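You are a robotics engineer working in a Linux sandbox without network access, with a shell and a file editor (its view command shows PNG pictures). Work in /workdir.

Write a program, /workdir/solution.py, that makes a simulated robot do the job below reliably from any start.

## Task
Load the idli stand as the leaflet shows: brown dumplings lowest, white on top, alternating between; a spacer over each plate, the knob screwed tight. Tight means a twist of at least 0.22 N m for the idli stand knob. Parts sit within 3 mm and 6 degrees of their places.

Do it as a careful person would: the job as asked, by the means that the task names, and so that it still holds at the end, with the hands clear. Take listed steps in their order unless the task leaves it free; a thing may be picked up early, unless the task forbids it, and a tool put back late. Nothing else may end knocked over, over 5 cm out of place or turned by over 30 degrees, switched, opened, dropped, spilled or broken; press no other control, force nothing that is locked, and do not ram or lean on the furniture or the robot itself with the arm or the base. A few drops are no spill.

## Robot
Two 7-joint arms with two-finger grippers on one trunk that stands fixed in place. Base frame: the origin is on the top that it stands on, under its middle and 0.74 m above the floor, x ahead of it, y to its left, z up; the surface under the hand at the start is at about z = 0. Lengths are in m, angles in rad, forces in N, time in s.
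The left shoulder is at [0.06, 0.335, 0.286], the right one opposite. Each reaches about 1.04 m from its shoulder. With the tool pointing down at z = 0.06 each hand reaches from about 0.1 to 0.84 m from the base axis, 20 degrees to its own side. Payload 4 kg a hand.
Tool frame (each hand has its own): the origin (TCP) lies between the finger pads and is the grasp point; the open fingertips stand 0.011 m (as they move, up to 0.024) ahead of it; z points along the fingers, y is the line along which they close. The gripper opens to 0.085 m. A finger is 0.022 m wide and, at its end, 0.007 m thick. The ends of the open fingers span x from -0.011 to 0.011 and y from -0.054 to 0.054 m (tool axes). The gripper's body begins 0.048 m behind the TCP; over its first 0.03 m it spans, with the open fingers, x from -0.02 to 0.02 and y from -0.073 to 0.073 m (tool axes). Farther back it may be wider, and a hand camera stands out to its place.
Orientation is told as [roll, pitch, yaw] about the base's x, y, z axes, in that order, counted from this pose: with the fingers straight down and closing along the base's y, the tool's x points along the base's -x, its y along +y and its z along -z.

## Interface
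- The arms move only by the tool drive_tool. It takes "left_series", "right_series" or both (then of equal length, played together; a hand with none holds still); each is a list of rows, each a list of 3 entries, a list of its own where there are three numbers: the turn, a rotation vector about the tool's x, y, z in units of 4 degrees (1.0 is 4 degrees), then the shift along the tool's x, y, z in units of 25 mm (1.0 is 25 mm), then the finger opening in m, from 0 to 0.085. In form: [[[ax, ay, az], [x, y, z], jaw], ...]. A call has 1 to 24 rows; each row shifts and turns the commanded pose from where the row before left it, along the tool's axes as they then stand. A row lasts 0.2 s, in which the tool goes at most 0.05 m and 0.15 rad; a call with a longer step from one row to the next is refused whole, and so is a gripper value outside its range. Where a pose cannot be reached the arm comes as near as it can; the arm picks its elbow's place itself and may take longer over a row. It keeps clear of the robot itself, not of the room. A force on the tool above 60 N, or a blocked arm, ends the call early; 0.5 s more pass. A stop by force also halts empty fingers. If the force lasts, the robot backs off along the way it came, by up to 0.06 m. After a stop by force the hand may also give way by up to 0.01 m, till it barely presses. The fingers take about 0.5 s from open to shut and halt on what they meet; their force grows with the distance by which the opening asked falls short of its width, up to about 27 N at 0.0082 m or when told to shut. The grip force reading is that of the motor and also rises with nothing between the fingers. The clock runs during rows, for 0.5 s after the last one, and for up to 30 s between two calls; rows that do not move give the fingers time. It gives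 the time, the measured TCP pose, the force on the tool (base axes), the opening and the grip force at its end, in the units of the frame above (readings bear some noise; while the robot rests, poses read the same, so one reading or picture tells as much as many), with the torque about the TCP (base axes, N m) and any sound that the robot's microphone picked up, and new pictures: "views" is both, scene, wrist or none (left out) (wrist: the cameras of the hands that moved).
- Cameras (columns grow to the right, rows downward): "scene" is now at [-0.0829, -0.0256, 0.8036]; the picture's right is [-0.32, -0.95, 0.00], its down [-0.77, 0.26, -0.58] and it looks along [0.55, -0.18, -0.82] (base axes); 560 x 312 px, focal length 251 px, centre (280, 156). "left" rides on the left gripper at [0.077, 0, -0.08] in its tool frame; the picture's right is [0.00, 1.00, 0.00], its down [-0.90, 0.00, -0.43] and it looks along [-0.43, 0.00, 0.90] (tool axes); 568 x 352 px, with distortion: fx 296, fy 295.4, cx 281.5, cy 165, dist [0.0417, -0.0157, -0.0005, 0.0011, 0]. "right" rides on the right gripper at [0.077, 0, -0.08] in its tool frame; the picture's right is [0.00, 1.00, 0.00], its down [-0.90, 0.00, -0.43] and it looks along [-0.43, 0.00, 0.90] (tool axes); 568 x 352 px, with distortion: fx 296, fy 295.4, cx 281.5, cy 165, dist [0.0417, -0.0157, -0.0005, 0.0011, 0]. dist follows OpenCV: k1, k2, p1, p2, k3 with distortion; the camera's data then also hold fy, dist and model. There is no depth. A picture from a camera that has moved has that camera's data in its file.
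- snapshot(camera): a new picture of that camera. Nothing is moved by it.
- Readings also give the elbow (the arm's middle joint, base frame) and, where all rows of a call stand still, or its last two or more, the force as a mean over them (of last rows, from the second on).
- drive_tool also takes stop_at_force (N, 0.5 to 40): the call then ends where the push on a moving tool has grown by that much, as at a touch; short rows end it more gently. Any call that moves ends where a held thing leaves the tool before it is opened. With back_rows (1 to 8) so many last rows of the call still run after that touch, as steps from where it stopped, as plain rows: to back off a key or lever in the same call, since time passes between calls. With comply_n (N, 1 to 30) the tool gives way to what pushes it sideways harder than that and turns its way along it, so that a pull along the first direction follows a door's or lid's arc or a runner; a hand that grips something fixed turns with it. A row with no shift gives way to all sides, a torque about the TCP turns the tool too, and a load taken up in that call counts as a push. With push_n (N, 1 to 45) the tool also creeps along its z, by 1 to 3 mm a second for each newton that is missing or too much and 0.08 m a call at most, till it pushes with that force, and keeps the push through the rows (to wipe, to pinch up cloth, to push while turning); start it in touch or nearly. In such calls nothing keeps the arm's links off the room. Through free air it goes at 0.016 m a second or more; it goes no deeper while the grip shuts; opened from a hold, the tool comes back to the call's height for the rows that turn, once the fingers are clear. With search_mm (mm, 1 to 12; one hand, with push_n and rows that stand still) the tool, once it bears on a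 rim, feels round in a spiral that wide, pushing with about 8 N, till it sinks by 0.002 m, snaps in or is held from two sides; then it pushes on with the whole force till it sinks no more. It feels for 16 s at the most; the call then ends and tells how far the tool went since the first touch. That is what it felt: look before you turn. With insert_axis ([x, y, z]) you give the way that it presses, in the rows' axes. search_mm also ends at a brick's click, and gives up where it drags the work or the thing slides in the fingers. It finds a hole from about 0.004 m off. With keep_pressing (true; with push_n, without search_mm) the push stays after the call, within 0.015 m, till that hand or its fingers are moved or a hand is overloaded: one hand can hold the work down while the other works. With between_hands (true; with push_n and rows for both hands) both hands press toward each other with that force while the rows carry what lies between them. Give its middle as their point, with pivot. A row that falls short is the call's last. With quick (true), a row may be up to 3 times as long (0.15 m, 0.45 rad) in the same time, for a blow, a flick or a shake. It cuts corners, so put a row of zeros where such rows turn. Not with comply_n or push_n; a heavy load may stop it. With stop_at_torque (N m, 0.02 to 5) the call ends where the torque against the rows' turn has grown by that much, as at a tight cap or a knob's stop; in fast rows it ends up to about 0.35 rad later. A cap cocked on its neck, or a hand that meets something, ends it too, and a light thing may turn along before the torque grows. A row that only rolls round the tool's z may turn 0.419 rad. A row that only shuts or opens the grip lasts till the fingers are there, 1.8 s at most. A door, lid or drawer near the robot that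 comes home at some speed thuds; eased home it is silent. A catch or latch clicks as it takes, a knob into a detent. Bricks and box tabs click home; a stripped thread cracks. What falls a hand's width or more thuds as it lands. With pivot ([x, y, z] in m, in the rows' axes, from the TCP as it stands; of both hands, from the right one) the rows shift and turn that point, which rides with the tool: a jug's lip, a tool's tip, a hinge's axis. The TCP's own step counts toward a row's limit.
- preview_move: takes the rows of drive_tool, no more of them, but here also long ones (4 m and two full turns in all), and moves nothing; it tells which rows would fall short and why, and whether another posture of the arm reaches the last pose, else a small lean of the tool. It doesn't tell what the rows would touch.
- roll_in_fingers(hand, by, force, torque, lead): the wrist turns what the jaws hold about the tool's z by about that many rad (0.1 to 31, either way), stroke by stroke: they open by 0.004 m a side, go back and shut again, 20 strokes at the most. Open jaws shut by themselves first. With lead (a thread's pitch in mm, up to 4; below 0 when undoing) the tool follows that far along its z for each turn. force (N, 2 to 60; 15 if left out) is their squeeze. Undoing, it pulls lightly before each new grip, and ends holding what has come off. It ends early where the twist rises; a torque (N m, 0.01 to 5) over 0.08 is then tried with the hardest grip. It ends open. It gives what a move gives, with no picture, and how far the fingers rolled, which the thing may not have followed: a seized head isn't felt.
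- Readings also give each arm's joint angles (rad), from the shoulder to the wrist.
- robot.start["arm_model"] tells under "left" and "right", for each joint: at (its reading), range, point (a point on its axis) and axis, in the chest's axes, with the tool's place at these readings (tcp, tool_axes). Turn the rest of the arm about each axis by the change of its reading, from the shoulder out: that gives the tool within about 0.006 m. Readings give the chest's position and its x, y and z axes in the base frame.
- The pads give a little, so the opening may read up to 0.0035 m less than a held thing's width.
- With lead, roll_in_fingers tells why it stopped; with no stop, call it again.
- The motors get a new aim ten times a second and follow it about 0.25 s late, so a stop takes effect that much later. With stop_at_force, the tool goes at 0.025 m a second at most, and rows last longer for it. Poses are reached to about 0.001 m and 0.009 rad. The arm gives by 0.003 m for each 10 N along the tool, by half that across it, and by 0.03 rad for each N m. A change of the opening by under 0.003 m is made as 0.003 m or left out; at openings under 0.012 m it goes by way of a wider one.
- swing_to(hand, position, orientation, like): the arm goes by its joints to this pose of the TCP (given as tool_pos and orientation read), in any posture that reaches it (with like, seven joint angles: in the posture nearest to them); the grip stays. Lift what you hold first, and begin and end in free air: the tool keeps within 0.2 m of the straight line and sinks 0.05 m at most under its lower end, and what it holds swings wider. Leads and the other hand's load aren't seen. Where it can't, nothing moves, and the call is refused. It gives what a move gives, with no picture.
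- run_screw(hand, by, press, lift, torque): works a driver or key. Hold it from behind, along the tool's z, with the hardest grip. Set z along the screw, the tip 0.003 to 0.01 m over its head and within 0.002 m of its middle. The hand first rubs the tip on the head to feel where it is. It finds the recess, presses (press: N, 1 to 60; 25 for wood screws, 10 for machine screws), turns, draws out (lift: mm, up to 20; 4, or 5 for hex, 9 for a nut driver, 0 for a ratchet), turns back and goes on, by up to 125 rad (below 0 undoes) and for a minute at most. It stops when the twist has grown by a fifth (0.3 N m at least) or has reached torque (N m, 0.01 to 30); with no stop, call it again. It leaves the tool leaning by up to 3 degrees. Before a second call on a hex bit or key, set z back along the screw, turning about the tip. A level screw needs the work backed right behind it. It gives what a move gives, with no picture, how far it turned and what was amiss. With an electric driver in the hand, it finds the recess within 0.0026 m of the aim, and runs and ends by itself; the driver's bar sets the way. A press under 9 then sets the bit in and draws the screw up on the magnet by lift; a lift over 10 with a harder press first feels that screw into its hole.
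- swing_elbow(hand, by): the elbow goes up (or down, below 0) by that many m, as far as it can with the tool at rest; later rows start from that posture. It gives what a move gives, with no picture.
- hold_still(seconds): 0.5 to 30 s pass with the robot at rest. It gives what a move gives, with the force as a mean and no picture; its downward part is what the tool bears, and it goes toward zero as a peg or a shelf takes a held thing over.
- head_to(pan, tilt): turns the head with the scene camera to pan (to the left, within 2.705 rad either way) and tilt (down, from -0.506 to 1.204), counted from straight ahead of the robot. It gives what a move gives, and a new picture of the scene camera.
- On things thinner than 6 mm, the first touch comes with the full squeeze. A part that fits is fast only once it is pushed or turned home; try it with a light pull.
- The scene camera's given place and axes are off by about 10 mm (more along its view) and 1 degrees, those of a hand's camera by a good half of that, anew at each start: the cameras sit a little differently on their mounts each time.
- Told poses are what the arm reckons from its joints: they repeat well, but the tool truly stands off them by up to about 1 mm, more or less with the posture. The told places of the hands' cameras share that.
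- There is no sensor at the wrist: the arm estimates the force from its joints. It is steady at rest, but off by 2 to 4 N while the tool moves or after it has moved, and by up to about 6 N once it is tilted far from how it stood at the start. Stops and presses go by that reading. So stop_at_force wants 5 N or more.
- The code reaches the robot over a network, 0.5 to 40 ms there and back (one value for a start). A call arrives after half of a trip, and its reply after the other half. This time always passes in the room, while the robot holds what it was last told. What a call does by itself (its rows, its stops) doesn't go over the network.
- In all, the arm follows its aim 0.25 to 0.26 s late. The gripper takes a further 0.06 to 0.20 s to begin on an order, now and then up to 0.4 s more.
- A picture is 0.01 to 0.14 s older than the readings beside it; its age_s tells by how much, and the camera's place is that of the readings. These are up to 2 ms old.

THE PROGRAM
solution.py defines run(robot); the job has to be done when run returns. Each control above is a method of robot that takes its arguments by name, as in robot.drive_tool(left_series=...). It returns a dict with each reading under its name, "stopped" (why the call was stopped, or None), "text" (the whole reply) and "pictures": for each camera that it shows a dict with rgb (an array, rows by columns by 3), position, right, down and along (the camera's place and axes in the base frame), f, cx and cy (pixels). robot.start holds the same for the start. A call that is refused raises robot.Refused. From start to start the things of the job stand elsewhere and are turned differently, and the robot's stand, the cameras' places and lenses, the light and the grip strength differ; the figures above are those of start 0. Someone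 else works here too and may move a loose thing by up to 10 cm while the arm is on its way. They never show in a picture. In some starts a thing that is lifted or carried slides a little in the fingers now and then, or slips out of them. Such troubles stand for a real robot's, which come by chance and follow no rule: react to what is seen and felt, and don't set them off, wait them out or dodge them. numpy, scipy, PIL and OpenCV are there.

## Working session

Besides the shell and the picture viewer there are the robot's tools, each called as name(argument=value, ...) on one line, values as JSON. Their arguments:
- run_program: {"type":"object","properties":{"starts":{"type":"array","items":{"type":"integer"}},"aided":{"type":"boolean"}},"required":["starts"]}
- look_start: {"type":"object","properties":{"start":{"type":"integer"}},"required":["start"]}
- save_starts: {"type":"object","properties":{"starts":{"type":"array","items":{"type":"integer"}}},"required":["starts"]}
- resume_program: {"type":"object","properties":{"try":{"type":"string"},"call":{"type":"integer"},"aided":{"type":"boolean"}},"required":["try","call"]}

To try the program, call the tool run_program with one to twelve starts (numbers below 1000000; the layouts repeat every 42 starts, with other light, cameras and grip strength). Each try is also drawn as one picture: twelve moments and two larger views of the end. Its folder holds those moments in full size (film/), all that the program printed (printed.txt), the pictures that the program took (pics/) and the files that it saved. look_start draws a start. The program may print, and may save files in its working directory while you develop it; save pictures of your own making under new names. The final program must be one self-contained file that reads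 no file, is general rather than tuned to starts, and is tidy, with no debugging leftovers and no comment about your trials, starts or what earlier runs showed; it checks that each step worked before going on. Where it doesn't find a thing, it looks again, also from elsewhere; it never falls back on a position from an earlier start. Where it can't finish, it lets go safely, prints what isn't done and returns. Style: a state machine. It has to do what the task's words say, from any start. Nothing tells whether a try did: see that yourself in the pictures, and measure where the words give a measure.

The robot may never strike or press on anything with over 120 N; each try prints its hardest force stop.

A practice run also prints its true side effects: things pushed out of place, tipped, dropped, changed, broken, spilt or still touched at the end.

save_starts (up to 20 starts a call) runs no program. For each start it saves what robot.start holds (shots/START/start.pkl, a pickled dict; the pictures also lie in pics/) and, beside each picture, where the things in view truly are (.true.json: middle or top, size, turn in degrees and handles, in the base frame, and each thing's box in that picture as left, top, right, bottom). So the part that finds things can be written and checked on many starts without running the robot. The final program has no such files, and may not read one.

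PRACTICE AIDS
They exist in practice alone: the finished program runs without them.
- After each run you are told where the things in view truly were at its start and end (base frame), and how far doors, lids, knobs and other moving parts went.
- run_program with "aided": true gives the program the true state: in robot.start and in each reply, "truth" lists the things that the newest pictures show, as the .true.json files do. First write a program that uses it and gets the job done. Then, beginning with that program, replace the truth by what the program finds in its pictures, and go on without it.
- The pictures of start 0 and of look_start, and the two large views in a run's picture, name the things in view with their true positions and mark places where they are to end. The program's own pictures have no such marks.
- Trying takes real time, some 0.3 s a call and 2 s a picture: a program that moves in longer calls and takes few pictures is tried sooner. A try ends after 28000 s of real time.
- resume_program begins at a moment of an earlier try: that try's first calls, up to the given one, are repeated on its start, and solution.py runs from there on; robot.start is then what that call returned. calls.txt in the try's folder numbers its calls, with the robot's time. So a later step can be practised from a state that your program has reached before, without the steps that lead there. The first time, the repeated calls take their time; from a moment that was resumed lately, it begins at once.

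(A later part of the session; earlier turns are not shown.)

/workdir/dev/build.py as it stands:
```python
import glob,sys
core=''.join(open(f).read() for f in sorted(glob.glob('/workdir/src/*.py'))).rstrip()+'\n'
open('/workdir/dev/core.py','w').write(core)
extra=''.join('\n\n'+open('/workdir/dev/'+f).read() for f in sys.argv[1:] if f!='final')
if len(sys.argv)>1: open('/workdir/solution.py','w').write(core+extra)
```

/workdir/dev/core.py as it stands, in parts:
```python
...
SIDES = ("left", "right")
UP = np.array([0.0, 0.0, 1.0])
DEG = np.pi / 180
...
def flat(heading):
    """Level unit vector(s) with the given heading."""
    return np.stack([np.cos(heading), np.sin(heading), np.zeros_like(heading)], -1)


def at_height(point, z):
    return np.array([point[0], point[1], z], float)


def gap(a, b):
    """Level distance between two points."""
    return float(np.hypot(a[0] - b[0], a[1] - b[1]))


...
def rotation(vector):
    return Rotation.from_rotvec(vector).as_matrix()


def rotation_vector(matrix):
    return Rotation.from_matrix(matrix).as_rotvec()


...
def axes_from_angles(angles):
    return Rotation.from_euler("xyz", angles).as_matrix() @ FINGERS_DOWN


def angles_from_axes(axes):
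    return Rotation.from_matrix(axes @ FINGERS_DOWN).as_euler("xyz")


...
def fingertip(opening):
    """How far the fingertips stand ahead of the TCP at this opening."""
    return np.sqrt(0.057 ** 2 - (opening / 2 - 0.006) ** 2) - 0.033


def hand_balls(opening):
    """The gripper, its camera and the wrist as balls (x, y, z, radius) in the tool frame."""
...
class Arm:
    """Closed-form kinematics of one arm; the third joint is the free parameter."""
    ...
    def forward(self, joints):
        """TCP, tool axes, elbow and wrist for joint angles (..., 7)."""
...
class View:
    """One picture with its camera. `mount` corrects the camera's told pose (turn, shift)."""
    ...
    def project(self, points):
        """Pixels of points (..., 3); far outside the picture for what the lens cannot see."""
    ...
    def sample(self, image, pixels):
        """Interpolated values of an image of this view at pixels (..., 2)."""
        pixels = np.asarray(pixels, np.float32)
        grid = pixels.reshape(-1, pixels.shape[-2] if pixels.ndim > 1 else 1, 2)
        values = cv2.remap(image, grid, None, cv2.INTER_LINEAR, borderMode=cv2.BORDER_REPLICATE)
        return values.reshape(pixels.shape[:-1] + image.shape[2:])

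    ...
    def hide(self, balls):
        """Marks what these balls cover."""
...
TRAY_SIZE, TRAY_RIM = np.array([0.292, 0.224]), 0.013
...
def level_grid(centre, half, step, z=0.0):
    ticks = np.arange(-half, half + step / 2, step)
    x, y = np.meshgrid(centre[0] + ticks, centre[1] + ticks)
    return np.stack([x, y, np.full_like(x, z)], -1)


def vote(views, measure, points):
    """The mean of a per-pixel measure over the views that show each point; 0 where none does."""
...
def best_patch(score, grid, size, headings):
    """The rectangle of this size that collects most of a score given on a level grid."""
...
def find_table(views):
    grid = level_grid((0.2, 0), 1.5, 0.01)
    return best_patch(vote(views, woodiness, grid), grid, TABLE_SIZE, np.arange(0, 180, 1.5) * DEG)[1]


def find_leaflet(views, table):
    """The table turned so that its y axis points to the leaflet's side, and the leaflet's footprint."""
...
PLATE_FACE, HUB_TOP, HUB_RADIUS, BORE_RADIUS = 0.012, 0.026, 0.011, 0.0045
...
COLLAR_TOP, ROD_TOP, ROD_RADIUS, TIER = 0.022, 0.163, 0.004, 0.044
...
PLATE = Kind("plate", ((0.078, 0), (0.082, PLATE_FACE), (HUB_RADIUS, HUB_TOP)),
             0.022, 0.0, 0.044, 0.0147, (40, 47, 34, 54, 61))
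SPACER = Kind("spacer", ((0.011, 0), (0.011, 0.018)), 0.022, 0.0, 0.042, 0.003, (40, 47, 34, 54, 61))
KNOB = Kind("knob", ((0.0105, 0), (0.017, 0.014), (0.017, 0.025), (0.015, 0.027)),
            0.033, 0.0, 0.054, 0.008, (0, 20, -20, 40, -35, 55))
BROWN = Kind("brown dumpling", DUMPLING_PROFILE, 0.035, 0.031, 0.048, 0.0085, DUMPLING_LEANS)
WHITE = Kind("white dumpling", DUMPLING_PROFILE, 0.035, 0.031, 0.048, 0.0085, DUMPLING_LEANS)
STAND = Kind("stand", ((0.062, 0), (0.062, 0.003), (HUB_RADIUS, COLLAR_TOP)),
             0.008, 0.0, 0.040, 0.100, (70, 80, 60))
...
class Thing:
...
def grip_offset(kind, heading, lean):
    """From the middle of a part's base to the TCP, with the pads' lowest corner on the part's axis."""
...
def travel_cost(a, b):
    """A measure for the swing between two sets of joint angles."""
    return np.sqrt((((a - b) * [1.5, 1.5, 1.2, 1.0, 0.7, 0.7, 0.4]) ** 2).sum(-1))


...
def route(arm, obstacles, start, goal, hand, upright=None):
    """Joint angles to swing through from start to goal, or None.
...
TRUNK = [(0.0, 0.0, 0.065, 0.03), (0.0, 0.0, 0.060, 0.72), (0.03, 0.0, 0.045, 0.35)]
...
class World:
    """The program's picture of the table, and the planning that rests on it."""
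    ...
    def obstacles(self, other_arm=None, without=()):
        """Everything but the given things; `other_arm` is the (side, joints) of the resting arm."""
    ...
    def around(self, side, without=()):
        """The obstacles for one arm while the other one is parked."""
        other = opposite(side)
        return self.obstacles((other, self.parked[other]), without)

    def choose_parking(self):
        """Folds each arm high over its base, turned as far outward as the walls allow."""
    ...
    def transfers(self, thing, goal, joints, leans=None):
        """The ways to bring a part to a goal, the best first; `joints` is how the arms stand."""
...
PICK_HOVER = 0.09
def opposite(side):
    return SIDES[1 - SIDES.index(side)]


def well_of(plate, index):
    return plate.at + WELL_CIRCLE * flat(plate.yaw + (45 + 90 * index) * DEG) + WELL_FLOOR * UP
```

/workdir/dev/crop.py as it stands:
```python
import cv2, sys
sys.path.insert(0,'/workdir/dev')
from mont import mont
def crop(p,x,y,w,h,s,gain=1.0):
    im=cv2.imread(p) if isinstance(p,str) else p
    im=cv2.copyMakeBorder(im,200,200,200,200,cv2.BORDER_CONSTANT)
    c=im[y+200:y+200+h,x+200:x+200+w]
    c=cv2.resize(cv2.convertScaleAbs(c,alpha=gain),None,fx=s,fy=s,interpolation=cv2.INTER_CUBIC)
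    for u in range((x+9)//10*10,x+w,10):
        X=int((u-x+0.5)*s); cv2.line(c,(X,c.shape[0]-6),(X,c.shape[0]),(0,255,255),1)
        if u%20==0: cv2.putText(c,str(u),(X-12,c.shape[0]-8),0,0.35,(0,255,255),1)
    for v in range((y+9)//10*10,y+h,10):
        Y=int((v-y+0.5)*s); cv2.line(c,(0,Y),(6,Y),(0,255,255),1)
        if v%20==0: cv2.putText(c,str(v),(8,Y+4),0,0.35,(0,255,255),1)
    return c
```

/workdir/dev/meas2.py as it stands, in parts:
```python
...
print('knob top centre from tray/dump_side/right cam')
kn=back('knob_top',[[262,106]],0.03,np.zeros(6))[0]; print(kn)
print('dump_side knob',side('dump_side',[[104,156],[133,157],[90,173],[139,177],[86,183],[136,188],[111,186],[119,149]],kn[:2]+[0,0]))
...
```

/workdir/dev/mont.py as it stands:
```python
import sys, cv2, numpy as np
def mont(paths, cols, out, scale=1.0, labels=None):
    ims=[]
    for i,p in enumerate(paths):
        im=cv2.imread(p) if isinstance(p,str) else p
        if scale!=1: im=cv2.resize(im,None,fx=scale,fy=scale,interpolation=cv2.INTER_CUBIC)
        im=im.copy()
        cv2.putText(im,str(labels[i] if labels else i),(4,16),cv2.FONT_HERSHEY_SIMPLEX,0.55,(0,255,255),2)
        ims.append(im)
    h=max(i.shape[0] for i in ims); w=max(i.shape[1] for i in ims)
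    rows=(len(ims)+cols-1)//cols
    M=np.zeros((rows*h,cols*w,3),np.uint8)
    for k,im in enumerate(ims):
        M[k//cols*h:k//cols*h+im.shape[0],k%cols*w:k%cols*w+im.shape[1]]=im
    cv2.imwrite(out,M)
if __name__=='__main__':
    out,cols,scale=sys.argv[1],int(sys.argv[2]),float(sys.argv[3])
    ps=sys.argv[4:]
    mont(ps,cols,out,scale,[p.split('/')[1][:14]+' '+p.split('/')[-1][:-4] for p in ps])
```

```bash
cd /workdir; cat > src/k_rig.py <<'E'

# ---------------------------------------------------------------- moving and looking

class Trouble(Exception):
    """A step did not go as planned; the state machine looks again and tries anew."""


def finger_hulls(opening):
    """Corner points, in the tool frame, of convex pieces that cover the fingers in a picture."""
    tip, half = fingertip(opening), opening / 2
    pad = [(x, half + y, tip - z) for x in (-0.0115, 0.0115) for y in (-0.0005, 0.008) for z in (-0.0005, 0.04)]
    link = [(x, y, z) for x in (-0.015, 0.015) for y, z in (
        (half + 0.002, tip - 0.022), (half + 0.016, tip - 0.018), (0.075, -0.055), (0.005, -0.06))]
    return [np.array(piece) * (1, side, 1) for piece in (pad, link) for side in (-1, 1)]


class Hand:
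    """One arm with its gripper and camera."""

    def __init__(self, rig, side):
        self.rig, self.side = rig, side
        self.arm = Arm(rig.robot.start, side)
        self.mount = np.zeros(6)
        self.opening = 0.085
        self.aim = self.pose

    def reading(self, name):
        return np.array(self.rig.state[f"{self.side}_{name}"], float)

    @property
    def pose(self):
        return self.reading("tool_pos"), axes_from_angles(self.reading("orientation"))

    @property
    def joints(self):
        return self.reading("joint angles")

    @property
    def width(self):
        return float(self.reading("width"))

    def move(self, position=None, axes=None, opening=None, step=0.025, still=0, **options):
        """Goes straight to a pose. Returns why the move was stopped, or None."""
        start, start_axes = self.aim
        position = start if position is None else np.array(position, float)
        axes = start_axes if axes is None else axes
        self.opening = self.opening if opening is None else float(opening)
        spin = rotation_vector(start_axes.T @ axes)
        count = max(1, int(np.ceil(max(np.linalg.norm(position - start) / step, np.linalg.norm(spin) / 0.1))))
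        rows = [[(spin / count / (4 * DEG)).tolist(),
                 ((position - start) / count / 0.025 @ start_axes @ rotation(spin * i / count)).tolist(),
                 self.opening] for i in range(count)]
        rows += [[[0, 0, 0], [0, 0, 0], self.opening]] * still
        stopped = None
        while rows and not stopped:
            stopped = self.rig.call("drive_tool", **{f"{self.side}_series": rows[:24]}, **options)["stopped"]
            rows = rows[24:]
        there = np.linalg.norm(self.pose[0] - position) < 0.004
        self.aim = (position, axes) if there and not stopped and "push_n" not in options else self.pose
        return stopped

    def rise(self, height, **options):
        return self.move(self.aim[0] + height * UP, **options)

    def reach(self, position, axes=None, within=0.0006, **options):
        """Goes to a pose, and corrects what the readings show to be left over."""
        stopped = self.move(position, axes, **options)
        for _ in range(3):
            error = position - self.pose[0]
            if stopped or np.linalg.norm(error) > 0.005:
                raise Trouble(f"the {self.side} hand did not get there ({stopped or 'out of reach'})")
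            if np.abs(error).max() < within:
                break
            stopped = self.move(self.aim[0] + 0.8 * error)

    def grip(self, opening):
        self.move(opening=opening, still=1)

    def swing(self, joints):
        position, axes = self.arm.forward(joints)[:2]
        reply = self.rig.call("swing_to", hand=self.side, position=position.tolist(),
                              orientation=angles_from_axes(axes).tolist(), like=joints.tolist())
        self.aim = position, axes
        if reply["stopped"] or np.linalg.norm(self.pose[0] - position) > 0.008:
            self.aim = self.pose
            raise Trouble(f"the {self.side} arm's swing was stopped ({reply['stopped']})")

    def look(self):
        view = View(self.rig.robot.snapshot(camera=self.side)["pictures"][self.side], self.mount)
        return self.rig.masked(view, self)


class Rig:
    """The robot: its two hands, its head and its latest readings."""

    def __init__(self, robot):
        self.robot = robot
        self.state = robot.start
        self.hands = {side: Hand(self, side) for side in SIDES}

    def call(self, name, **arguments):
        try:
            self.state = getattr(self.robot, name)(**arguments)
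        except self.robot.Refused as refusal:
            raise Trouble(f"{name} was refused ({refusal})") from None
        return self.state

    def masked(self, view, carrier=None):
        """Marks where the robot itself shows in a picture taken by a hand or by the head."""
        view.hide(np.array([(x, y, z, 0.7 * radius) for x, y, radius, top in TRUNK[1:]
                            for z in np.arange(0.02, top, 0.04)] + [(0, 0, 0.01, 0.06)]))
        for hand in self.hands.values():
            view.hide(np.array([(*hand.arm.shoulder[:2], z, 0.06) for z in np.arange(0.02, 0.32, 0.04)]))
            if hand is not carrier:
                view.hide(hand.arm.balls(hand.joints, hand_balls(hand.width)))
        if carrier:
            position, axes = view.tool = carrier.pose
            for piece in finger_hulls(carrier.width):
                outline = view.project(position + piece @ axes.T).astype(np.int32)
                cv2.fillConvexPoly(view.hidden, cv2.convexHull(outline), 255)
        return view

    def look_from_head(self, pan, tilt):
        return self.masked(View(self.call("head_to", pan=pan, tilt=tilt)["pictures"]["scene"]))

E
cat > dev/x1.py <<'E'
import pickle
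KINDS={'idli stand foot':STAND,'idli plate':PLATE,'brass spacer':SPACER,'ragi dumpling':BROWN,'rice dumpling':WHITE}
def from_truth(t):
    k=KINDS[t['name']]; th=Thing(k,at_height(t['centre'],t['centre'][2]-k.height/2 if k is not STAND else 0),np.radians(t['yaw'])); th.tilt=t['tilt']; th.raw=t; return th
class X:
    def __init__(s,robot):
        s.rig=Rig(robot); s.robot=robot; s.W=W=World({h:s.rig.hands[h].arm for h in SIDES}); s.n=0; s.pics={}
        v=s.rig.masked(View(robot.start['pictures']['scene']))
        W.table,W.leaflet=find_leaflet([v],find_table([v]))
        g=level_grid((0.3,0),0.8,0.005,0.004)
        W.tray=best_patch(vote([v],leafiness,g)+0.5,g,TRAY_SIZE-0.02,np.arange(0,180,2)*DEG)[1]; W.tray.size=TRAY_SIZE
        L=[from_truth(t) for t in robot.start['truth'] if t['name'] in KINDS]
        W.stand=[t for t in L if t.kind is STAND][0]; W.loose=[t for t in L if t.kind is not STAND]
        W.choose_parking()
    def snap(s,h,name):
        r=s.robot.snapshot(camera=h); H=s.rig.hands[h]
        s.pics[f'{s.n:03d}_{name}']=dict(pic=r['pictures'][h],pose=H.pose,width=H.width,truth=r.get('truth'),side=h); 
        cv2.imwrite(f'{s.n:03d}_{name}.png',r['pictures'][h]['rgb'][:,:,::-1]); s.n+=1
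        pickle.dump(s.pics,open('pics.pkl','wb'))
        return [from_truth(t) for t in r['truth'] if t['name'] in KINDS]
    def near(s,L,t):
        c=[u for u in L if u.kind is t.kind]
        return min(c,key=lambda u:np.linalg.norm(u.at-t.at)) if c else None
    def travel(s,h,goal,load=None):
        o=opposite(h); O=s.rig.hands[o]; H=s.rig.hands[h]
        if travel_cost(O.joints,s.W.parked[o])>0.3:
            for q in route(O.arm,s.W.obstacles((h,H.joints),[load]),O.joints,s.W.parked[o],hand_balls(0.085)): O.swing(q)
        balls=hand_balls(H.width); up=None
        if load:
            p,R=H.pose; b=load.balls(); b[:,:3]=(b[:,:3]-p)@R; balls=np.vstack([balls,b]); up=R.T@UP
        for q in route(H.arm,s.W.around(h,[load]),H.joints,goal,balls,up):
            H.swing(q)
            if np.abs(H.joints-q).max()>0.05: print('  posture off',(H.joints-q).round(2))
    def rep(s,H,tag):
        st=s.rig.state; print(f'  {tag:8s}',H.pose[0],'F',H.reading('ft_force'),'w',H.width,H.reading('grasp_force'),st['stopped'] or '',[l for l in st['text'].split('\n') if 'heard' in l] or '')
    def pick(s,t,o,dz=0,true=True):
        H=s.rig.hands[o.side]; k=t.kind; H.grip(0.085); s.travel(o.side,o.pick_joints)
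        u=s.near(s.snap(o.side,'pre_'+k.name[:5]),t)
        if true:
            if gap(u.at,t.at)>0.01: print('  moved',t.at,u.at); t.at=u.at; return False
            t.at=u.at
        G=t.at+grip_offset(k,o.pick_heading,o.lean)+dz*UP
        H.reach(G+0.03*UP,opening=k.clear); H.reach(G,step=0.008,stop_at_force=8); H.grip(k.squeeze); s.rep(H,'grip')
        H.rise(PICK_HOVER,step=0.015); s.rep(H,'lifted'); u=s.near(s.snap(o.side,'held_'+k.name[:5]),Thing(k,t.at+PICK_HOVER*UP))
        t.at=t.at+PICK_HOVER*UP
        if u: print('  in hand',(1000*(u.at-(H.pose[0]-grip_offset(k,o.pick_heading,o.lean)))).round(1),u.tilt)
        return True
    def thread(s,t,goal,o):
        H=s.rig.hands[o.side]; k=t.kind; s.travel(o.side,o.place_joints,t)
        L=s.snap(o.side,'over_'+k.name[:5]); u=s.near(L,s.W.stand)
        if u: s.W.stand.at=u.at
        goal.at[:2]=s.W.stand.at[:2]
        off=grip_offset(k,o.place_heading,o.lean)
        H.reach(at_height(goal.at,ROD_TOP+0.004)+off,step=0.01); s.snap(o.side,'tip_'+k.name[:5])
        seat=goal.at[2]+off[2]
        for _ in range(5):
            st=H.move(at_height(H.aim[0],seat-0.002),step=0.005,stop_at_force=6); s.rep(H,'down')
            if H.pose[0][2]<seat+0.003: break
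            H.move(still=2,push_n=8,search_mm=4,insert_axis=(H.pose[1].T@-UP).tolist()); s.rep(H,'search')
        H.grip(k.clear); H.move(s.W.arms[o.side].forward(o.place_joints)[0]); H.grip(0.085)
        u=s.near(s.snap(o.side,'done_'+k.name[:5]),goal); print('  placed',u.at,round(u.yaw/DEG),u.tilt)
        goal.at=u.at; goal.yaw=u.yaw; s.W.loose.remove(t); s.W.stack.append(goal)
    def J(s): return {h:s.rig.hands[h].joints for h in SIDES}
    def best(s,kind,goal,leans=None):
        c=[(o[0],t) for t in [t for t in s.W.loose if t.kind is kind][:3] for o in [s.W.transfers(t,goal,s.J(),leans)] if o]
        return min(c,key=lambda x:x[0].cost)
    def ring_step(s,kind,goal):
        while True:
            o,t=s.best(kind,goal); print(kind.name,o.side,round(o.lean/DEG),t.at)
            if s.pick(t,o): break
        s.thread(t,goal,o)
E
cat > dev/x1b.py <<'E'
def run(robot):
    np.set_printoptions(precision=4,suppress=True)
    x=X(robot); W=x.W; S=W.stand.at
    object.__setattr__(BROWN,'bite',0.0125); object.__setattr__(WHITE,'bite',0.0125)
    tests=[(0,0.0,0,0.004),(0,-0.002,0.003,0.003),(20,-0.002,0,0.003),(10,-0.004,0.006,0.005),(40,-0.004,0,0.005),(0,-0.003,0.002,0.008),(-20,-0.003,0,0.004),(0,-0.006,0,0.007)]
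    for k in range(3):
        P=Thing(PLATE,at_height(S,COLLAR_TOP+TIER*k),k*np.pi/4); x.ring_step(PLATE,P)
        x.ring_step(SPACER,Thing(SPACER,P.at+HUB_TOP*UP))
        for i in range(4):
            if not tests: break
            lean,dz,dx,zb=tests.pop(0); kind=BROWN if (i%2==0 or k==0) else WHITE
            goal=Thing(kind,well_of(P,i))
            try: o,t=x.best(kind,goal,(lean,))
            except ValueError: print('no plan',lean); continue
            print(kind.name,o.side,'lean',lean,'bite',0.0125+dz,'dx',dx,'zb',zb)
            if not x.pick(t,o,dz): continue
            H=x.rig.hands[o.side]; x.travel(o.side,o.place_joints,t); x.snap(o.side,'over_d')
            off=grip_offset(kind,o.place_heading,o.lean)+dz*UP
            G=at_height(goal.at,P.at[2]+zb)+off+dx*flat(o.place_heading)
            H.reach(G+0.015*UP); x.snap(o.side,'low_d'); H.move(G,step=0.004,stop_at_force=6); x.rep(H,'down')
            u=x.near(x.snap(o.side,'seat_d'),goal); print('  before',(1000*(u.at-at_height(goal.at,P.at[2]))).round(1),u.tilt)
            H.grip(0.044); H.move(H.arm.forward(o.place_joints)[0]); H.grip(0.085)
            u=x.near(x.snap(o.side,'done_d'),goal); print('  after ',(1000*(u.at-at_height(goal.at,P.at[2]))).round(1),u.tilt,'r',round(gap(u.at,P.at),4))
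            W.loose.remove(t); W.stack.append(goal)
E
python3 dev/build.py x1.py x1b.py; python3 -c "import solution"
```

```text
(no output)
```

run_program(starts=[22], aided=true)

```text
start 22: the program ran to its end; ended at 473 s after 297 calls; force stops 0; side effects: idli dumpling8 broken; picture: runs/011_start22/film.png
truly, at the start (base frame, m): idli stand foot middle [0.441, 0.159, 0.081], turned 78.0 degrees; idli plate middle [0.745, 0.066, 0.013], turned -178.0 degrees; brass spacer middle [0.515, -0.029, 0.009], turned 19.0 degrees; ragi dumpling middle [0.406, -0.028, 0.021], turned -173.0 degrees; ragi dumpling middle [0.348, -0.104, 0.021], turned -136.0 degrees; ragi dumpling middle [0.289, -0.18, 0.021], turned -99.0 degrees; ragi dumpling middle [0.204, -0.054, 0.021], turned -62.0 degrees; idli plate middle [0.684, -0.146, 0.013], turned -159.0 degrees; brass spacer middle [0.593, 0.126, 0.009], turned -103.0 degrees; ragi dumpling middle [0.424, -0.163, 0.021], turned -25.0 degrees; rice dumpling middle [0.339, -0.036, 0.021], turned 12.0 degrees; ragi dumpling middle [0.28, -0.113, 0.021], turned 49.0 degrees; rice dumpling middle [0.221, -0.189, 0.021], turned 86.0 degrees; idli plate middle [1.002, -0.066, 0.013], turned 168.0 degrees; brass spacer middle [0.219, 0.102, 0.009], turned -108.0 degrees; rice dumpling middle [0.415, -0.095, 0.021], turned 123.0 degrees
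truly, at the end (base frame, m): idli stand foot middle [0.434, 0.167, 0.081], turned 79.0 degrees; idli plate middle [0.434, 0.167, 0.035], turned 176.0 degrees; brass spacer middle [0.433, 0.167, 0.057], turned 56.0 degrees; ragi dumpling middle [0.465, 0.13, 0.041], turned -166.0 degrees; ragi dumpling middle [0.4, 0.136, 0.041], turned -117.0 degrees; ragi dumpling middle [0.469, 0.199, 0.041], turned -34.0 degrees; idli plate middle [0.434, 0.168, 0.079], turned -134.0 degrees; brass spacer middle [0.599, 0.124, 0.009], turned -114.0 degrees; rice dumpling middle [0.389, 0.166, 0.085], turned 27.0 degrees; ragi dumpling middle [0.435, 0.119, 0.085], turned -21.0 degrees; rice dumpling middle [0.221, -0.189, 0.021], turned 86.0 degrees; idli plate middle [0.433, 0.168, 0.105], turned -86.0 degrees; brass spacer middle [0.434, 0.167, 0.127], turned -159.0 degrees; rice dumpling middle [0.482, 0.166, 0.085], turned 149.0 degrees; rice dumpling middle [0.356, -0.171, 0.021], turned 160.0 degrees; rice dumpling middle [0.271, -0.045, 0.021], turned -163.0 degrees
x 0.002 zb 0.008
  grip     [ 0.4148 -0.0952  0.0369] F [ 0.9 -0.3 -0.5] w 0.0315 0.1 stopped in row 2 (right hand): the held thing left the tool; the commanded pose is now the measured one 
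  lifted   [ 0.4146 -0.0952  0.1274] F [ 0.5 -0.3 -0.7] w 0.0315 0.8  
  in hand [ 0.4 -0.8  2.4] 0
  down     [0.4852 0.1605 0.106 ] F [ 0.5 -1.  -0.4] w 0.0315 0.5  
  before [-2.   0.   6.5] 0
  after  [-5.   7.   1.5] 0 r 0.0416
brown dumpling right lean -20 bite 0.009500000000000001 dx 0 zb 0.004
  grip     [ 0.2896 -0.1784  0.0394] F [ 0.3 -0.3  0.6] w 0.0315 2.1  
  lifted   [ 0.2893 -0.1784  0.1301] F [ 0.6 -1.1 -1.7] w 0.0315 2.0  
  in hand [0.4 0.2 1.1] 2
  down     [0.4396 0.2049 0.1071] F [-2.8 -0.6  3.6] w 0.0315 2.5  
  before [-1.   2.   3.5] 22
  after  [0.  2.  5.5] 20 r 0.048
white dumpling right lean 0 bite 0.006500000000000001 dx 0 zb 0.007
  grip     [ 0.3387 -0.0366  0.0339] F [0.7 0.3 0.7] w 0.0311 3.7  
  lifted   [ 0.3391 -0.0361  0.124 ] F [ 0.9 -0.3 -0.3] w 0.0311 3.5  
  in hand [-0.1 -0.9  4.8] 0
  down     [0.3949 0.1601 0.1029] F [-0.6 -0.9  1. ] w 0.0311 3.0  
  before [-1.   1.   6.5] 21
  after  [-2.   2.   5.5] 25 r 0.048
plate right 61 [ 1.002 -0.066  0.   ]
  posture off [-0.01  0.   -0.06 -0.01  0.06 -0.01 -0.02]
  grip     [ 0.9887 -0.0731  0.0359] F [ 1.9 -2.1 -0.4] w 0.0213 43.7  
  lifted   [ 0.9876 -0.074   0.126 ] F [ 1.9 -2.3 -2.5] w 0.0213 43.3  
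  in hand [ 0.  -0.7 -1.2] 1
  posture off [-0.03  0.   -0.08  0.    0.05 -0.03 -0.01]
  posture off [-0.02  0.   -0.05  0.    0.04 -0.02 -0.01]
  down     [0.4451 0.1561 0.1871] F [ 0.7 -3.4 -0.1] w 0.0213 42.9 stopped in row 6 (right hand): the force on the tool changed by as much as was asked; the commanded pose now lies on the row's line, as far along as the tool got 
  search   [0.4451 0.156  0.1274] F [ 1.4 -2.5 -0.2] w 0.0213 43.1 stopped in row 3 (right hand): it sank and bears again, or is held from two sides; the commanded pose is now the measured one 
  down     [0.4448 0.1558 0.1439] F [ 1.5 -2.7 -2.1] w 0.0213 42.5  
  placed [0.433 0.168 0.092] -86 0
spacer right 40 [0.219 0.102 0.   ]
  posture off [-0.04  0.   -0.06  0.    0.04 -0.02 -0.03]
  grip     [0.2254 0.1006 0.0289] F [ 1.2 -1.9  1.9] w 0.0217 42.9  
  lifted   [0.2252 0.1011 0.1172] F [-0.3 -1.7 -1.5] w 0.0217 42.4  
  in hand [ 0.6 -0.3 -0.9] 0
  posture off [-0.03  0.   -0.06  0.    0.04 -0.02 -0.02]
  down     [0.4373 0.1617 0.1471] F [ 0.  -1.4  4.6] w 0.0217 42.7  
  placed [0.434 0.167 0.118] -159 0
```

```bash
cd /workdir; grep -v "posture off" runs/011_start22/printed.txt | cut -c1-170 | head -90; ls runs/011_start22 | tr '\n' ' '
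```

```text
plate right 47 [0.745 0.066 0.   ]
  grip     [0.7347 0.066  0.039 ] F [ 2.5 -0.6 -1.3] w 0.0206 42.4  
  lifted   [0.7354 0.0652 0.1291] F [ 1.2 -1.  -2.8] w 0.0206 42.8  
  in hand [ 0.7 -0.2 -0.1] 0
  down     [0.4312 0.1596 0.2008] F [ 1.2 -0.6 -2. ] w 0.0206 42.8 stopped in row 4 (right hand): the force on the tool changed by as much as was asked; the commanded pos
  search   [0.4299 0.161  0.1217] F [ 2.  -0.5 -2.3] w 0.0206 43.2  
  down     [0.43   0.1609 0.0609] F [ 1.3 -1.7 -0.4] w 0.0206 42.8 stopped in row 13 (right hand): the force on the tool changed by as much as was asked; the commanded po
  placed [0.441 0.16  0.022] 179 0
spacer right 40 [ 0.515 -0.029  0.   ]
  grip     [ 0.5091 -0.0256  0.028 ] F [ 1.4 -0.2 -0.5] w 0.022 43.4  
  lifted   [ 0.509  -0.0255  0.1184] F [ 1.  -0.2 -2. ] w 0.022 43.0  
  in hand [-0.9 -0.1 -0.1] 0
  down     [0.4338 0.1594 0.0762] F [ 1.8 -0.6  1.5] w 0.022 43.1  
  placed [0.44  0.16  0.048] 58 0
brown dumpling right lean 0 bite 0.0125 dx 0 zb 0.004
  grip     [ 0.3481 -0.1037  0.0396] F [ 0.3 -0.5 -0.3] w 0.0311 2.7  
  lifted   [ 0.3483 -0.1042  0.1299] F [ 0.1 -0.5 -1.7] w 0.0311 3.5  
  in hand [-0.3 -0.8 -0.1] 0
  down     [0.4079 0.128  0.0615] F [ 0.1 -0.7  0.1] w 0.0311 3.4  
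  before [ 0.1 -1.   4.5] 0
  after  [ 0.1 -0.   2.5] 0 r 0.046
brown dumpling right lean 0 bite 0.0105 dx 0.003 zb 0.003
  grip     [ 0.4059 -0.0279  0.0384] F [ 0.8 -0.6  1.4] w 0.0304 3.6  
  lifted   [ 0.4062 -0.0279  0.1284] F [ 0.8 -0.9 -1.5] w 0.0304 3.5  
  in hand [-0.2  0.9  0.4] 0
  down     [0.4727 0.1238 0.0588] F [ 0.5  0.1 -0.9] w 0.0304 3.1  
  before [ 0.  -2.9  2.5] 0
  after  [ 0.  -2.9  2.5] 0 r 0.0482
brown dumpling left lean 20 bite 0.0105 dx 0 zb 0.003
  grip     [ 0.2045 -0.0526  0.0407] F [-0.5  1.3  0.5] w 0.0311 3.2  
  lifted   [ 0.204  -0.0522  0.1304] F [ 0.2  0.3 -1. ] w 0.0311 3.3  
  in hand [1.  0.8 0.8] 0
  down     [0.4741 0.194  0.0605] F [-1.1  0.  -0.9] w 0.0311 3.7  
  before [-0.1  1.   2.5] 0
  after  [-0.1  1.   2.5] 0 r 0.0467
brown dumpling right lean 10 bite 0.0085 dx 0.006 zb 0.005
  grip     [ 0.4239 -0.1617  0.038 ] F [-0.4 -0.7  1.9] w 0.0311 3.5  
  lifted   [ 0.4234 -0.1622  0.1274] F [ 1.3 -0.6 -2.3] w 0.0311 3.1  
  in hand [-0.6  0.1  3. ] 0
  down     [0.413  0.1933 0.0597] F [0.5 0.6 1.3] w 0.0311 3.7  
  before [ 4.  -0.1  3.5] 1
  after  [3.  0.9 2.5] 0 r 0.0447
plate right 40 [ 0.684 -0.146  0.   ]
  grip     [ 0.6795 -0.1408  0.0397] F [ 1.1  0.6 -0.7] w 0.0206 42.7  
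  lifted   [ 0.6791 -0.1404  0.1294] F [ 1.6 -0.7 -2.7] w 0.0206 42.9  
  in hand [ 0.5 -0.3  0.6] 0
  down     [0.435  0.1625 0.1914] F [ 1.1 -0.6  0.3] w 0.0206 42.5 stopped in row 6 (right hand): the force on the tool changed by as much as was asked; the commanded pos
  search   [0.4343 0.1635 0.1111] F [ 0.9 -0.6 -2.6] w 0.0206 42.7  
  down     [0.4342 0.164  0.1057] F [ 0.6 -1.9  1. ] w 0.0206 43.2  
  placed [0.441 0.16  0.066] -135 0
spacer right 40 [0.593 0.126 0.   ]
  grip     [0.5938 0.1185 0.0281] F [ 1.4 -1.7  0.5] w 0.022 42.8  
  lifted   [0.5937 0.119  0.0878] F [ 1.5 -1.6  0.4] w 0.0 33.3 stopped in row 5 (right hand): the held thing left the tool; the commanded pose is now the measured one 
  in hand [  6.5  -1.8 -59.5] 0
  down     [0.4443 0.154  0.1884] F [ 0.9 -2.   0.3] w 0.0 33.5 stopped in row 4 (right hand): the force on the tool changed by as much as was asked; the commanded pose n
  search   [0.4503 0.1472 0.1821] F [ 1.6 -4.4  6.7] w 0.0 33.3  
  down     [0.4504 0.1471 0.1822] F [ 2.8 -2.  -0.6] w 0.0 32.7 stopped in row 2 (right hand): the force on the tool changed by as much as was asked; the commanded pose n
  search   [0.4512 0.1511 0.176 ] F [ 2.2 -1.2  0.1] w 0.0 33.2 stopped in row 3 (right hand): it sank and bears again, or is held from two sides; the commanded pose is n
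  down     [0.4519 0.1509 0.1752] F [ 2.6 -1.2 -0.7] w 0.0 33.1 stopped in row 2 (right hand): the force on the tool changed by as much as was asked; the commanded pose n
  search   [0.4548 0.1469 0.106 ] F [ 2.  -2.3  1.2] w 0.0 33.0 stopped in row 3 (right hand): it sank and bears again, or is held from two sides; the commanded pose is n
  down     [0.4545 0.1468 0.1189] F [ 0.9 -0.9 -1.8] w 0.0 33.2  
  placed [0.433 0.168 0.048] 56 0
brown dumpling right lean 40 bite 0.0085 dx 0 zb 0.005
  grip     [ 0.2862 -0.1109  0.0381] F [1.  0.7 0. ] w 0.0315 2.9  
  lifted   [ 0.2864 -0.1108  0.1281] F [-0.6 -0.3 -0.8] w 0.0315 2.9  
  in hand [-0.5 -0.1  3.5] 1
  down     [0.4446 0.1101 0.1049] F [0.3 0.  0.7] w 0.0315 3.6  
  before [0.  0.  4.5] 2
  after  [-5.   6.   1.5] 0 r 0.0403
white dumpling right lean 0 bite 0.009500000000000001 dx 0.002 zb 0.008
  grip     [ 0.4148 -0.0952  0.0369] F [ 0.9 -0.3 -0.5] w 0.0315 0.1 stopped in row 2 (right hand): the held thing left the tool; the commanded pose is now the measured o
  lifted   [ 0.4146 -0.0952  0.1274] F [ 0.5 -0.3 -0.7] w 0.0315 0.8  
  in hand [ 0.4 -0.8  2.4] 0
  down     [0.4852 0.1605 0.106 ] F [ 0.5 -1.  -0.4] w 0.0315 0.5  
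  before [-2.   0.   6.5] 0
  after  [-5.   7.   1.5] 0 r 0.0416
brown dumpling right lean -20 bite 0.009500000000000001 dx 0 zb 0.004
  grip     [ 0.2896 -0.1784  0.0394] F [ 0.3 -0.3  0.6] w 0.0315 2.1  
  lifted   [ 0.2893 -0.1784  0.1301] F [ 0.6 -1.1 -1.7] w 0.0315 2.0  
  in hand [0.4 0.2 1.1] 2
  down     [0.4396 0.2049 0.1071] F [-2.8 -0.6  3.6] w 0.0315 2.5  
  before [-1.   2.   3.5] 22
  after  [0.  2.  5.5] 20 r 0.048
white dumpling right lean 0 bite 0.006500000000000001 dx 0 zb 0.007
  grip     [ 0.3387 -0.0366  0.0339] F [0.7 0.3 0.7] w 0.0311 3.7  
  lifted   [ 0.3391 -0.0361  0.124 ] F [ 0.9 -0.3 -0.3] w 0.0311 3.5  
  in hand [-0.1 -0.9  4.8] 0
  down     [0.3949 0.1601 0.1029] F [-0.6 -0.9  1. ] w 0.0311 3.0  
  before [-1.   1.   6.5] 21
  after  [-2.   2.   5.5] 25 r 0.048
000_pre_plate.png 001_held_plate.png 002_over_plate.png 003_tip_plate.png 004_done_plate.png 005_pre_space.png 006_held_space.png 007_over_space.png 008_tip_space.png 009_done_space.png 010_pre_brown.png 011_held_brown.png 012_over_d.png 013_low_d.png 014_seat_d.png 015_done_d.png 016_pre_brown.png 017_held_brown.png 018_over_d.png 019_low_d.png 020_seat_d.png 021_done_d.png 022_pre_brown.png 023_held_brown.png 024_over_d.png 025_low_d.png 026_seat_d.png 027_done_d.png 028_pre_brown.png 029_held_brown.png 030_over_d.png 031_low_d.png 032_seat_d.png 033_done_d.png 034_pre_plate.png 035_held_plate.png 036_over_plate.png 037_tip_plate.png 038_done_plate.png 039_pre_space.png 040_held_space.png 041_over_space.png 042_tip_space.png 043_done_space.png 044_pre_brown.png 045_held_brown.png 046_over_d.png 047_low_d.png 048_seat_d.png 049_done_d.png 050_pre_white.png 051_held_white.png 052_over_d.png 053_low_d.png 054_seat_d.png 055_done_d.png 056_pre_brown.png 057_held_brown.png 058_over_d.png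 059_low_d.png 060_seat_d.png 061_done_d.png 062_pre_white.png 063_held_white.png 064_over_d.png 065_low_d.png 066_seat_d.png 067_done_d.png 068_pre_plate.png 069_held_plate.png 070_over_plate.png 071_tip_plate.png 072_done_plate.png 073_pre_space.png 074_held_space.png 075_over_space.png 076_tip_space.png 077_done_space.png calls.txt film film.png pics pics.pkl printed.txt solution.py 
```

```bash
cd /workdir; R=runs/011_start22; python3 dev/mont.py dev/m1.png 3 1 $R/000* $R/001* $R/003* $R/005* $R/006* $R/008* $R/010* $R/011* $R/012* $R/033* $R/051* $R/052*
```

```text
(no output)
```

View /workdir/dev/m1.png

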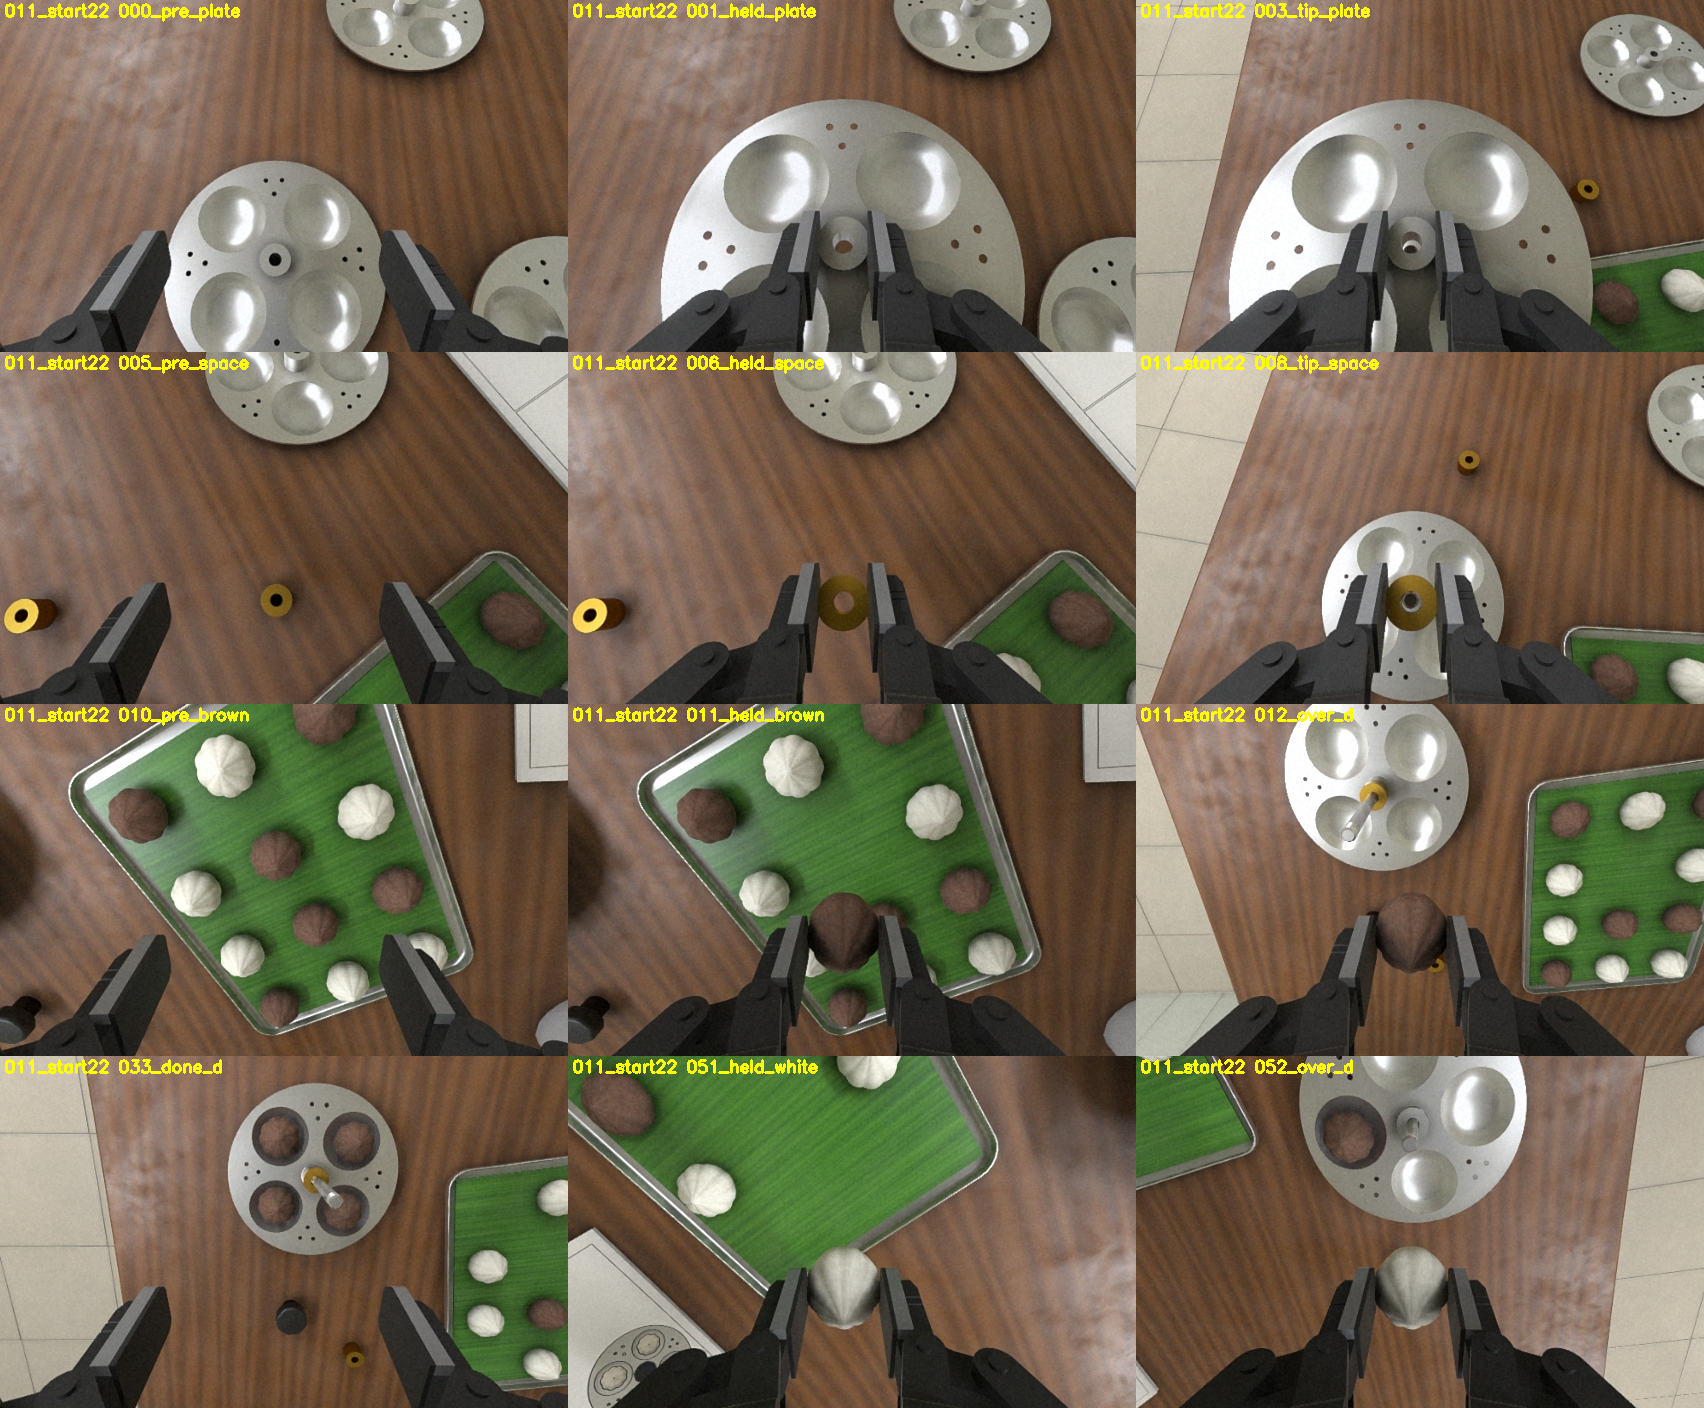

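```bash
cd /workdir; R=runs/011_start22; python3 - <<'E'
import sys; sys.path.insert(0,'dev')
from crop import *
R='runs/011_start22/'
mont([crop(R+'055_done_d.png',150,0,270,200,2),crop(R+'067_done_d.png',150,0,270,200,2),crop(R+'053_low_d.png',150,100,270,200,2),crop(R+'033_done_d.png',180,10,270,200,2),crop(R+'077_done_space.png',150,140,270,200,2),crop(R+'038_done_plate.png',150,140,270,200,2)],3,'dev/m1.png')
E
```

```text
(no output)
```

View /workdir/dev/m1.png

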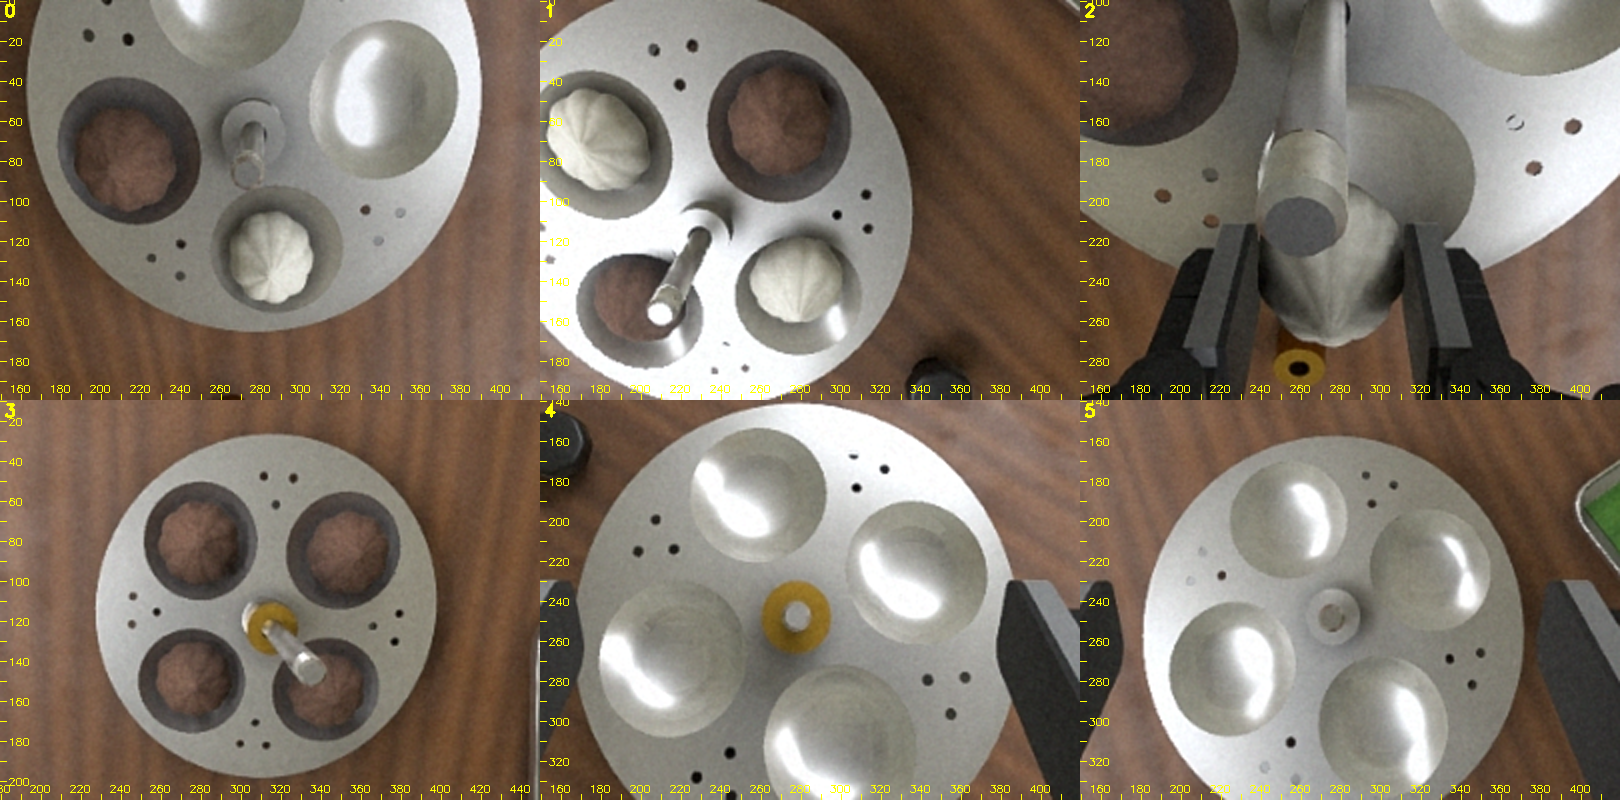

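```bash
cd /workdir; python3 - <<'E'
s=open('dev/x1.py').read()
s=s.replace("""H.rise(PICK_HOVER,step=0.015); s.rep(H,'lifted');""","""st=H.rise(PICK_HOVER,step=0.015); s.rep(H,'lifted')
        if st and 'left the tool' in st:
            H.grip(0.085); H.move(H.arm.forward(o.pick_joints)[0]); u=s.near(s.snap(o.side,'lost'),t); print('  lost',t.at,u.at,u.tilt); t.at=u.at; return False
       """)
s=s.replace("            if np.abs(H.joints-q).max()>0.05:","            if np.abs(H.joints-q).max()>0.15:")
open('dev/x1.py','w').write(s)
E
cat > dev/x1b.py <<'E'
def knob_at(v,guess):
    g=level_grid(guess,0.06,0.0005,0.021); L=v.sample(v.light,v.project(g))+v.sample(v.warmth,v.project(g))
    k=cv2.getStructuringElement(cv2.MORPH_ELLIPSE,(71,71)).astype('f')
    i=np.unravel_index(cv2.filter2D(L,-1,k).argmin(),L.shape); return at_height(g[i],0)
def run(robot):
    np.set_printoptions(precision=4,suppress=True)
    x=X(robot); W=x.W; S=W.stand.at
    object.__setattr__(BROWN,'bite',0.0125); object.__setattr__(WHITE,'bite',0.0125)
    tests=[(0,0,0.004,0.0035),(20,0,-0.005,0.005),(40,-0.001,0.0,0.004),(-20,0,0.007,0.008)]
    for k in range(3):
        P=Thing(PLATE,at_height(S,COLLAR_TOP+TIER*k),k*np.pi/4); x.ring_step(PLATE,P)
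        x.ring_step(SPACER,Thing(SPACER,P.at+HUB_TOP*UP))
        for i in range(4):
            if not tests or k<2: break
            lean,dz,dx,zb=tests.pop(0); kind=WHITE if i%2 else BROWN
            goal=Thing(kind,well_of(P,i))
            try: o,t=x.best(kind,goal,(lean,))
            except ValueError: print('no plan',lean); continue
            print(kind.name,o.side,'lean',lean,'bite',0.0125+dz,'dx',dx,'zb',zb)
            if not x.pick(t,o,dz): continue
            H=x.rig.hands[o.side]; x.travel(o.side,o.place_joints,t); x.snap(o.side,'over_d')
            off=grip_offset(kind,o.place_heading,o.lean)+dz*UP
            G=at_height(goal.at,P.at[2]+zb)+off+dx*flat(o.place_heading)
            H.reach(G+0.015*UP); H.move(G,step=0.004,stop_at_force=6); x.rep(H,'down')
            u=x.near(x.snap(o.side,'seat_d'),goal); print('  before',(1000*(u.at-at_height(goal.at,P.at[2]))).round(1),u.tilt)
            H.grip(0.044); H.move(H.arm.forward(o.place_joints)[0]); H.grip(0.085)
            u=x.near(x.snap(o.side,'done_d'),goal); print('  after ',(1000*(u.at-at_height(goal.at,P.at[2]))).round(1),u.tilt,'r',round(gap(u.at,P.at),4))
            W.loose.remove(t); W.stack.append(goal)
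    K=Thing(KNOB,knob_at(View(robot.start['pictures']['scene']),[0.31,0.19])); W.loose.append(K); print('knob',K.at)
    goal=Thing(KNOB,at_height(W.stand.at,0.154)); o,t=x.best(KNOB,goal,(0,)); H=x.rig.hands[o.side]
    x.travel(o.side,o.pick_joints)
    v=H.look(); K.at=knob_at(v,K.at); print('knob',K.at)
    H.reach(K.at+0.15*UP-0.077*H.pose[1][:,0]); v=H.look(); K.at=knob_at(v,K.at); print('knob',K.at); x.snap(o.side,'knob_top')
    x.pick(K,o,true=False); x.travel(o.side,o.place_joints,K); u=x.near(x.snap(o.side,'over_knob'),P)
    off=grip_offset(KNOB,o.place_heading,0.)
    H.reach(at_height(u.at,ROD_TOP+0.004)+off); x.snap(o.side,'tip_knob')
    H.rise(-0.02,step=0.003,stop_at_force=5); x.rep(H,'touch'); print(H.pose[0][2]-off[2]); x.snap(o.side,'touch_knob')
E
python3 dev/build.py x1.py x1b.py; python3 -c "import solution"
```

```text
(no output)
```

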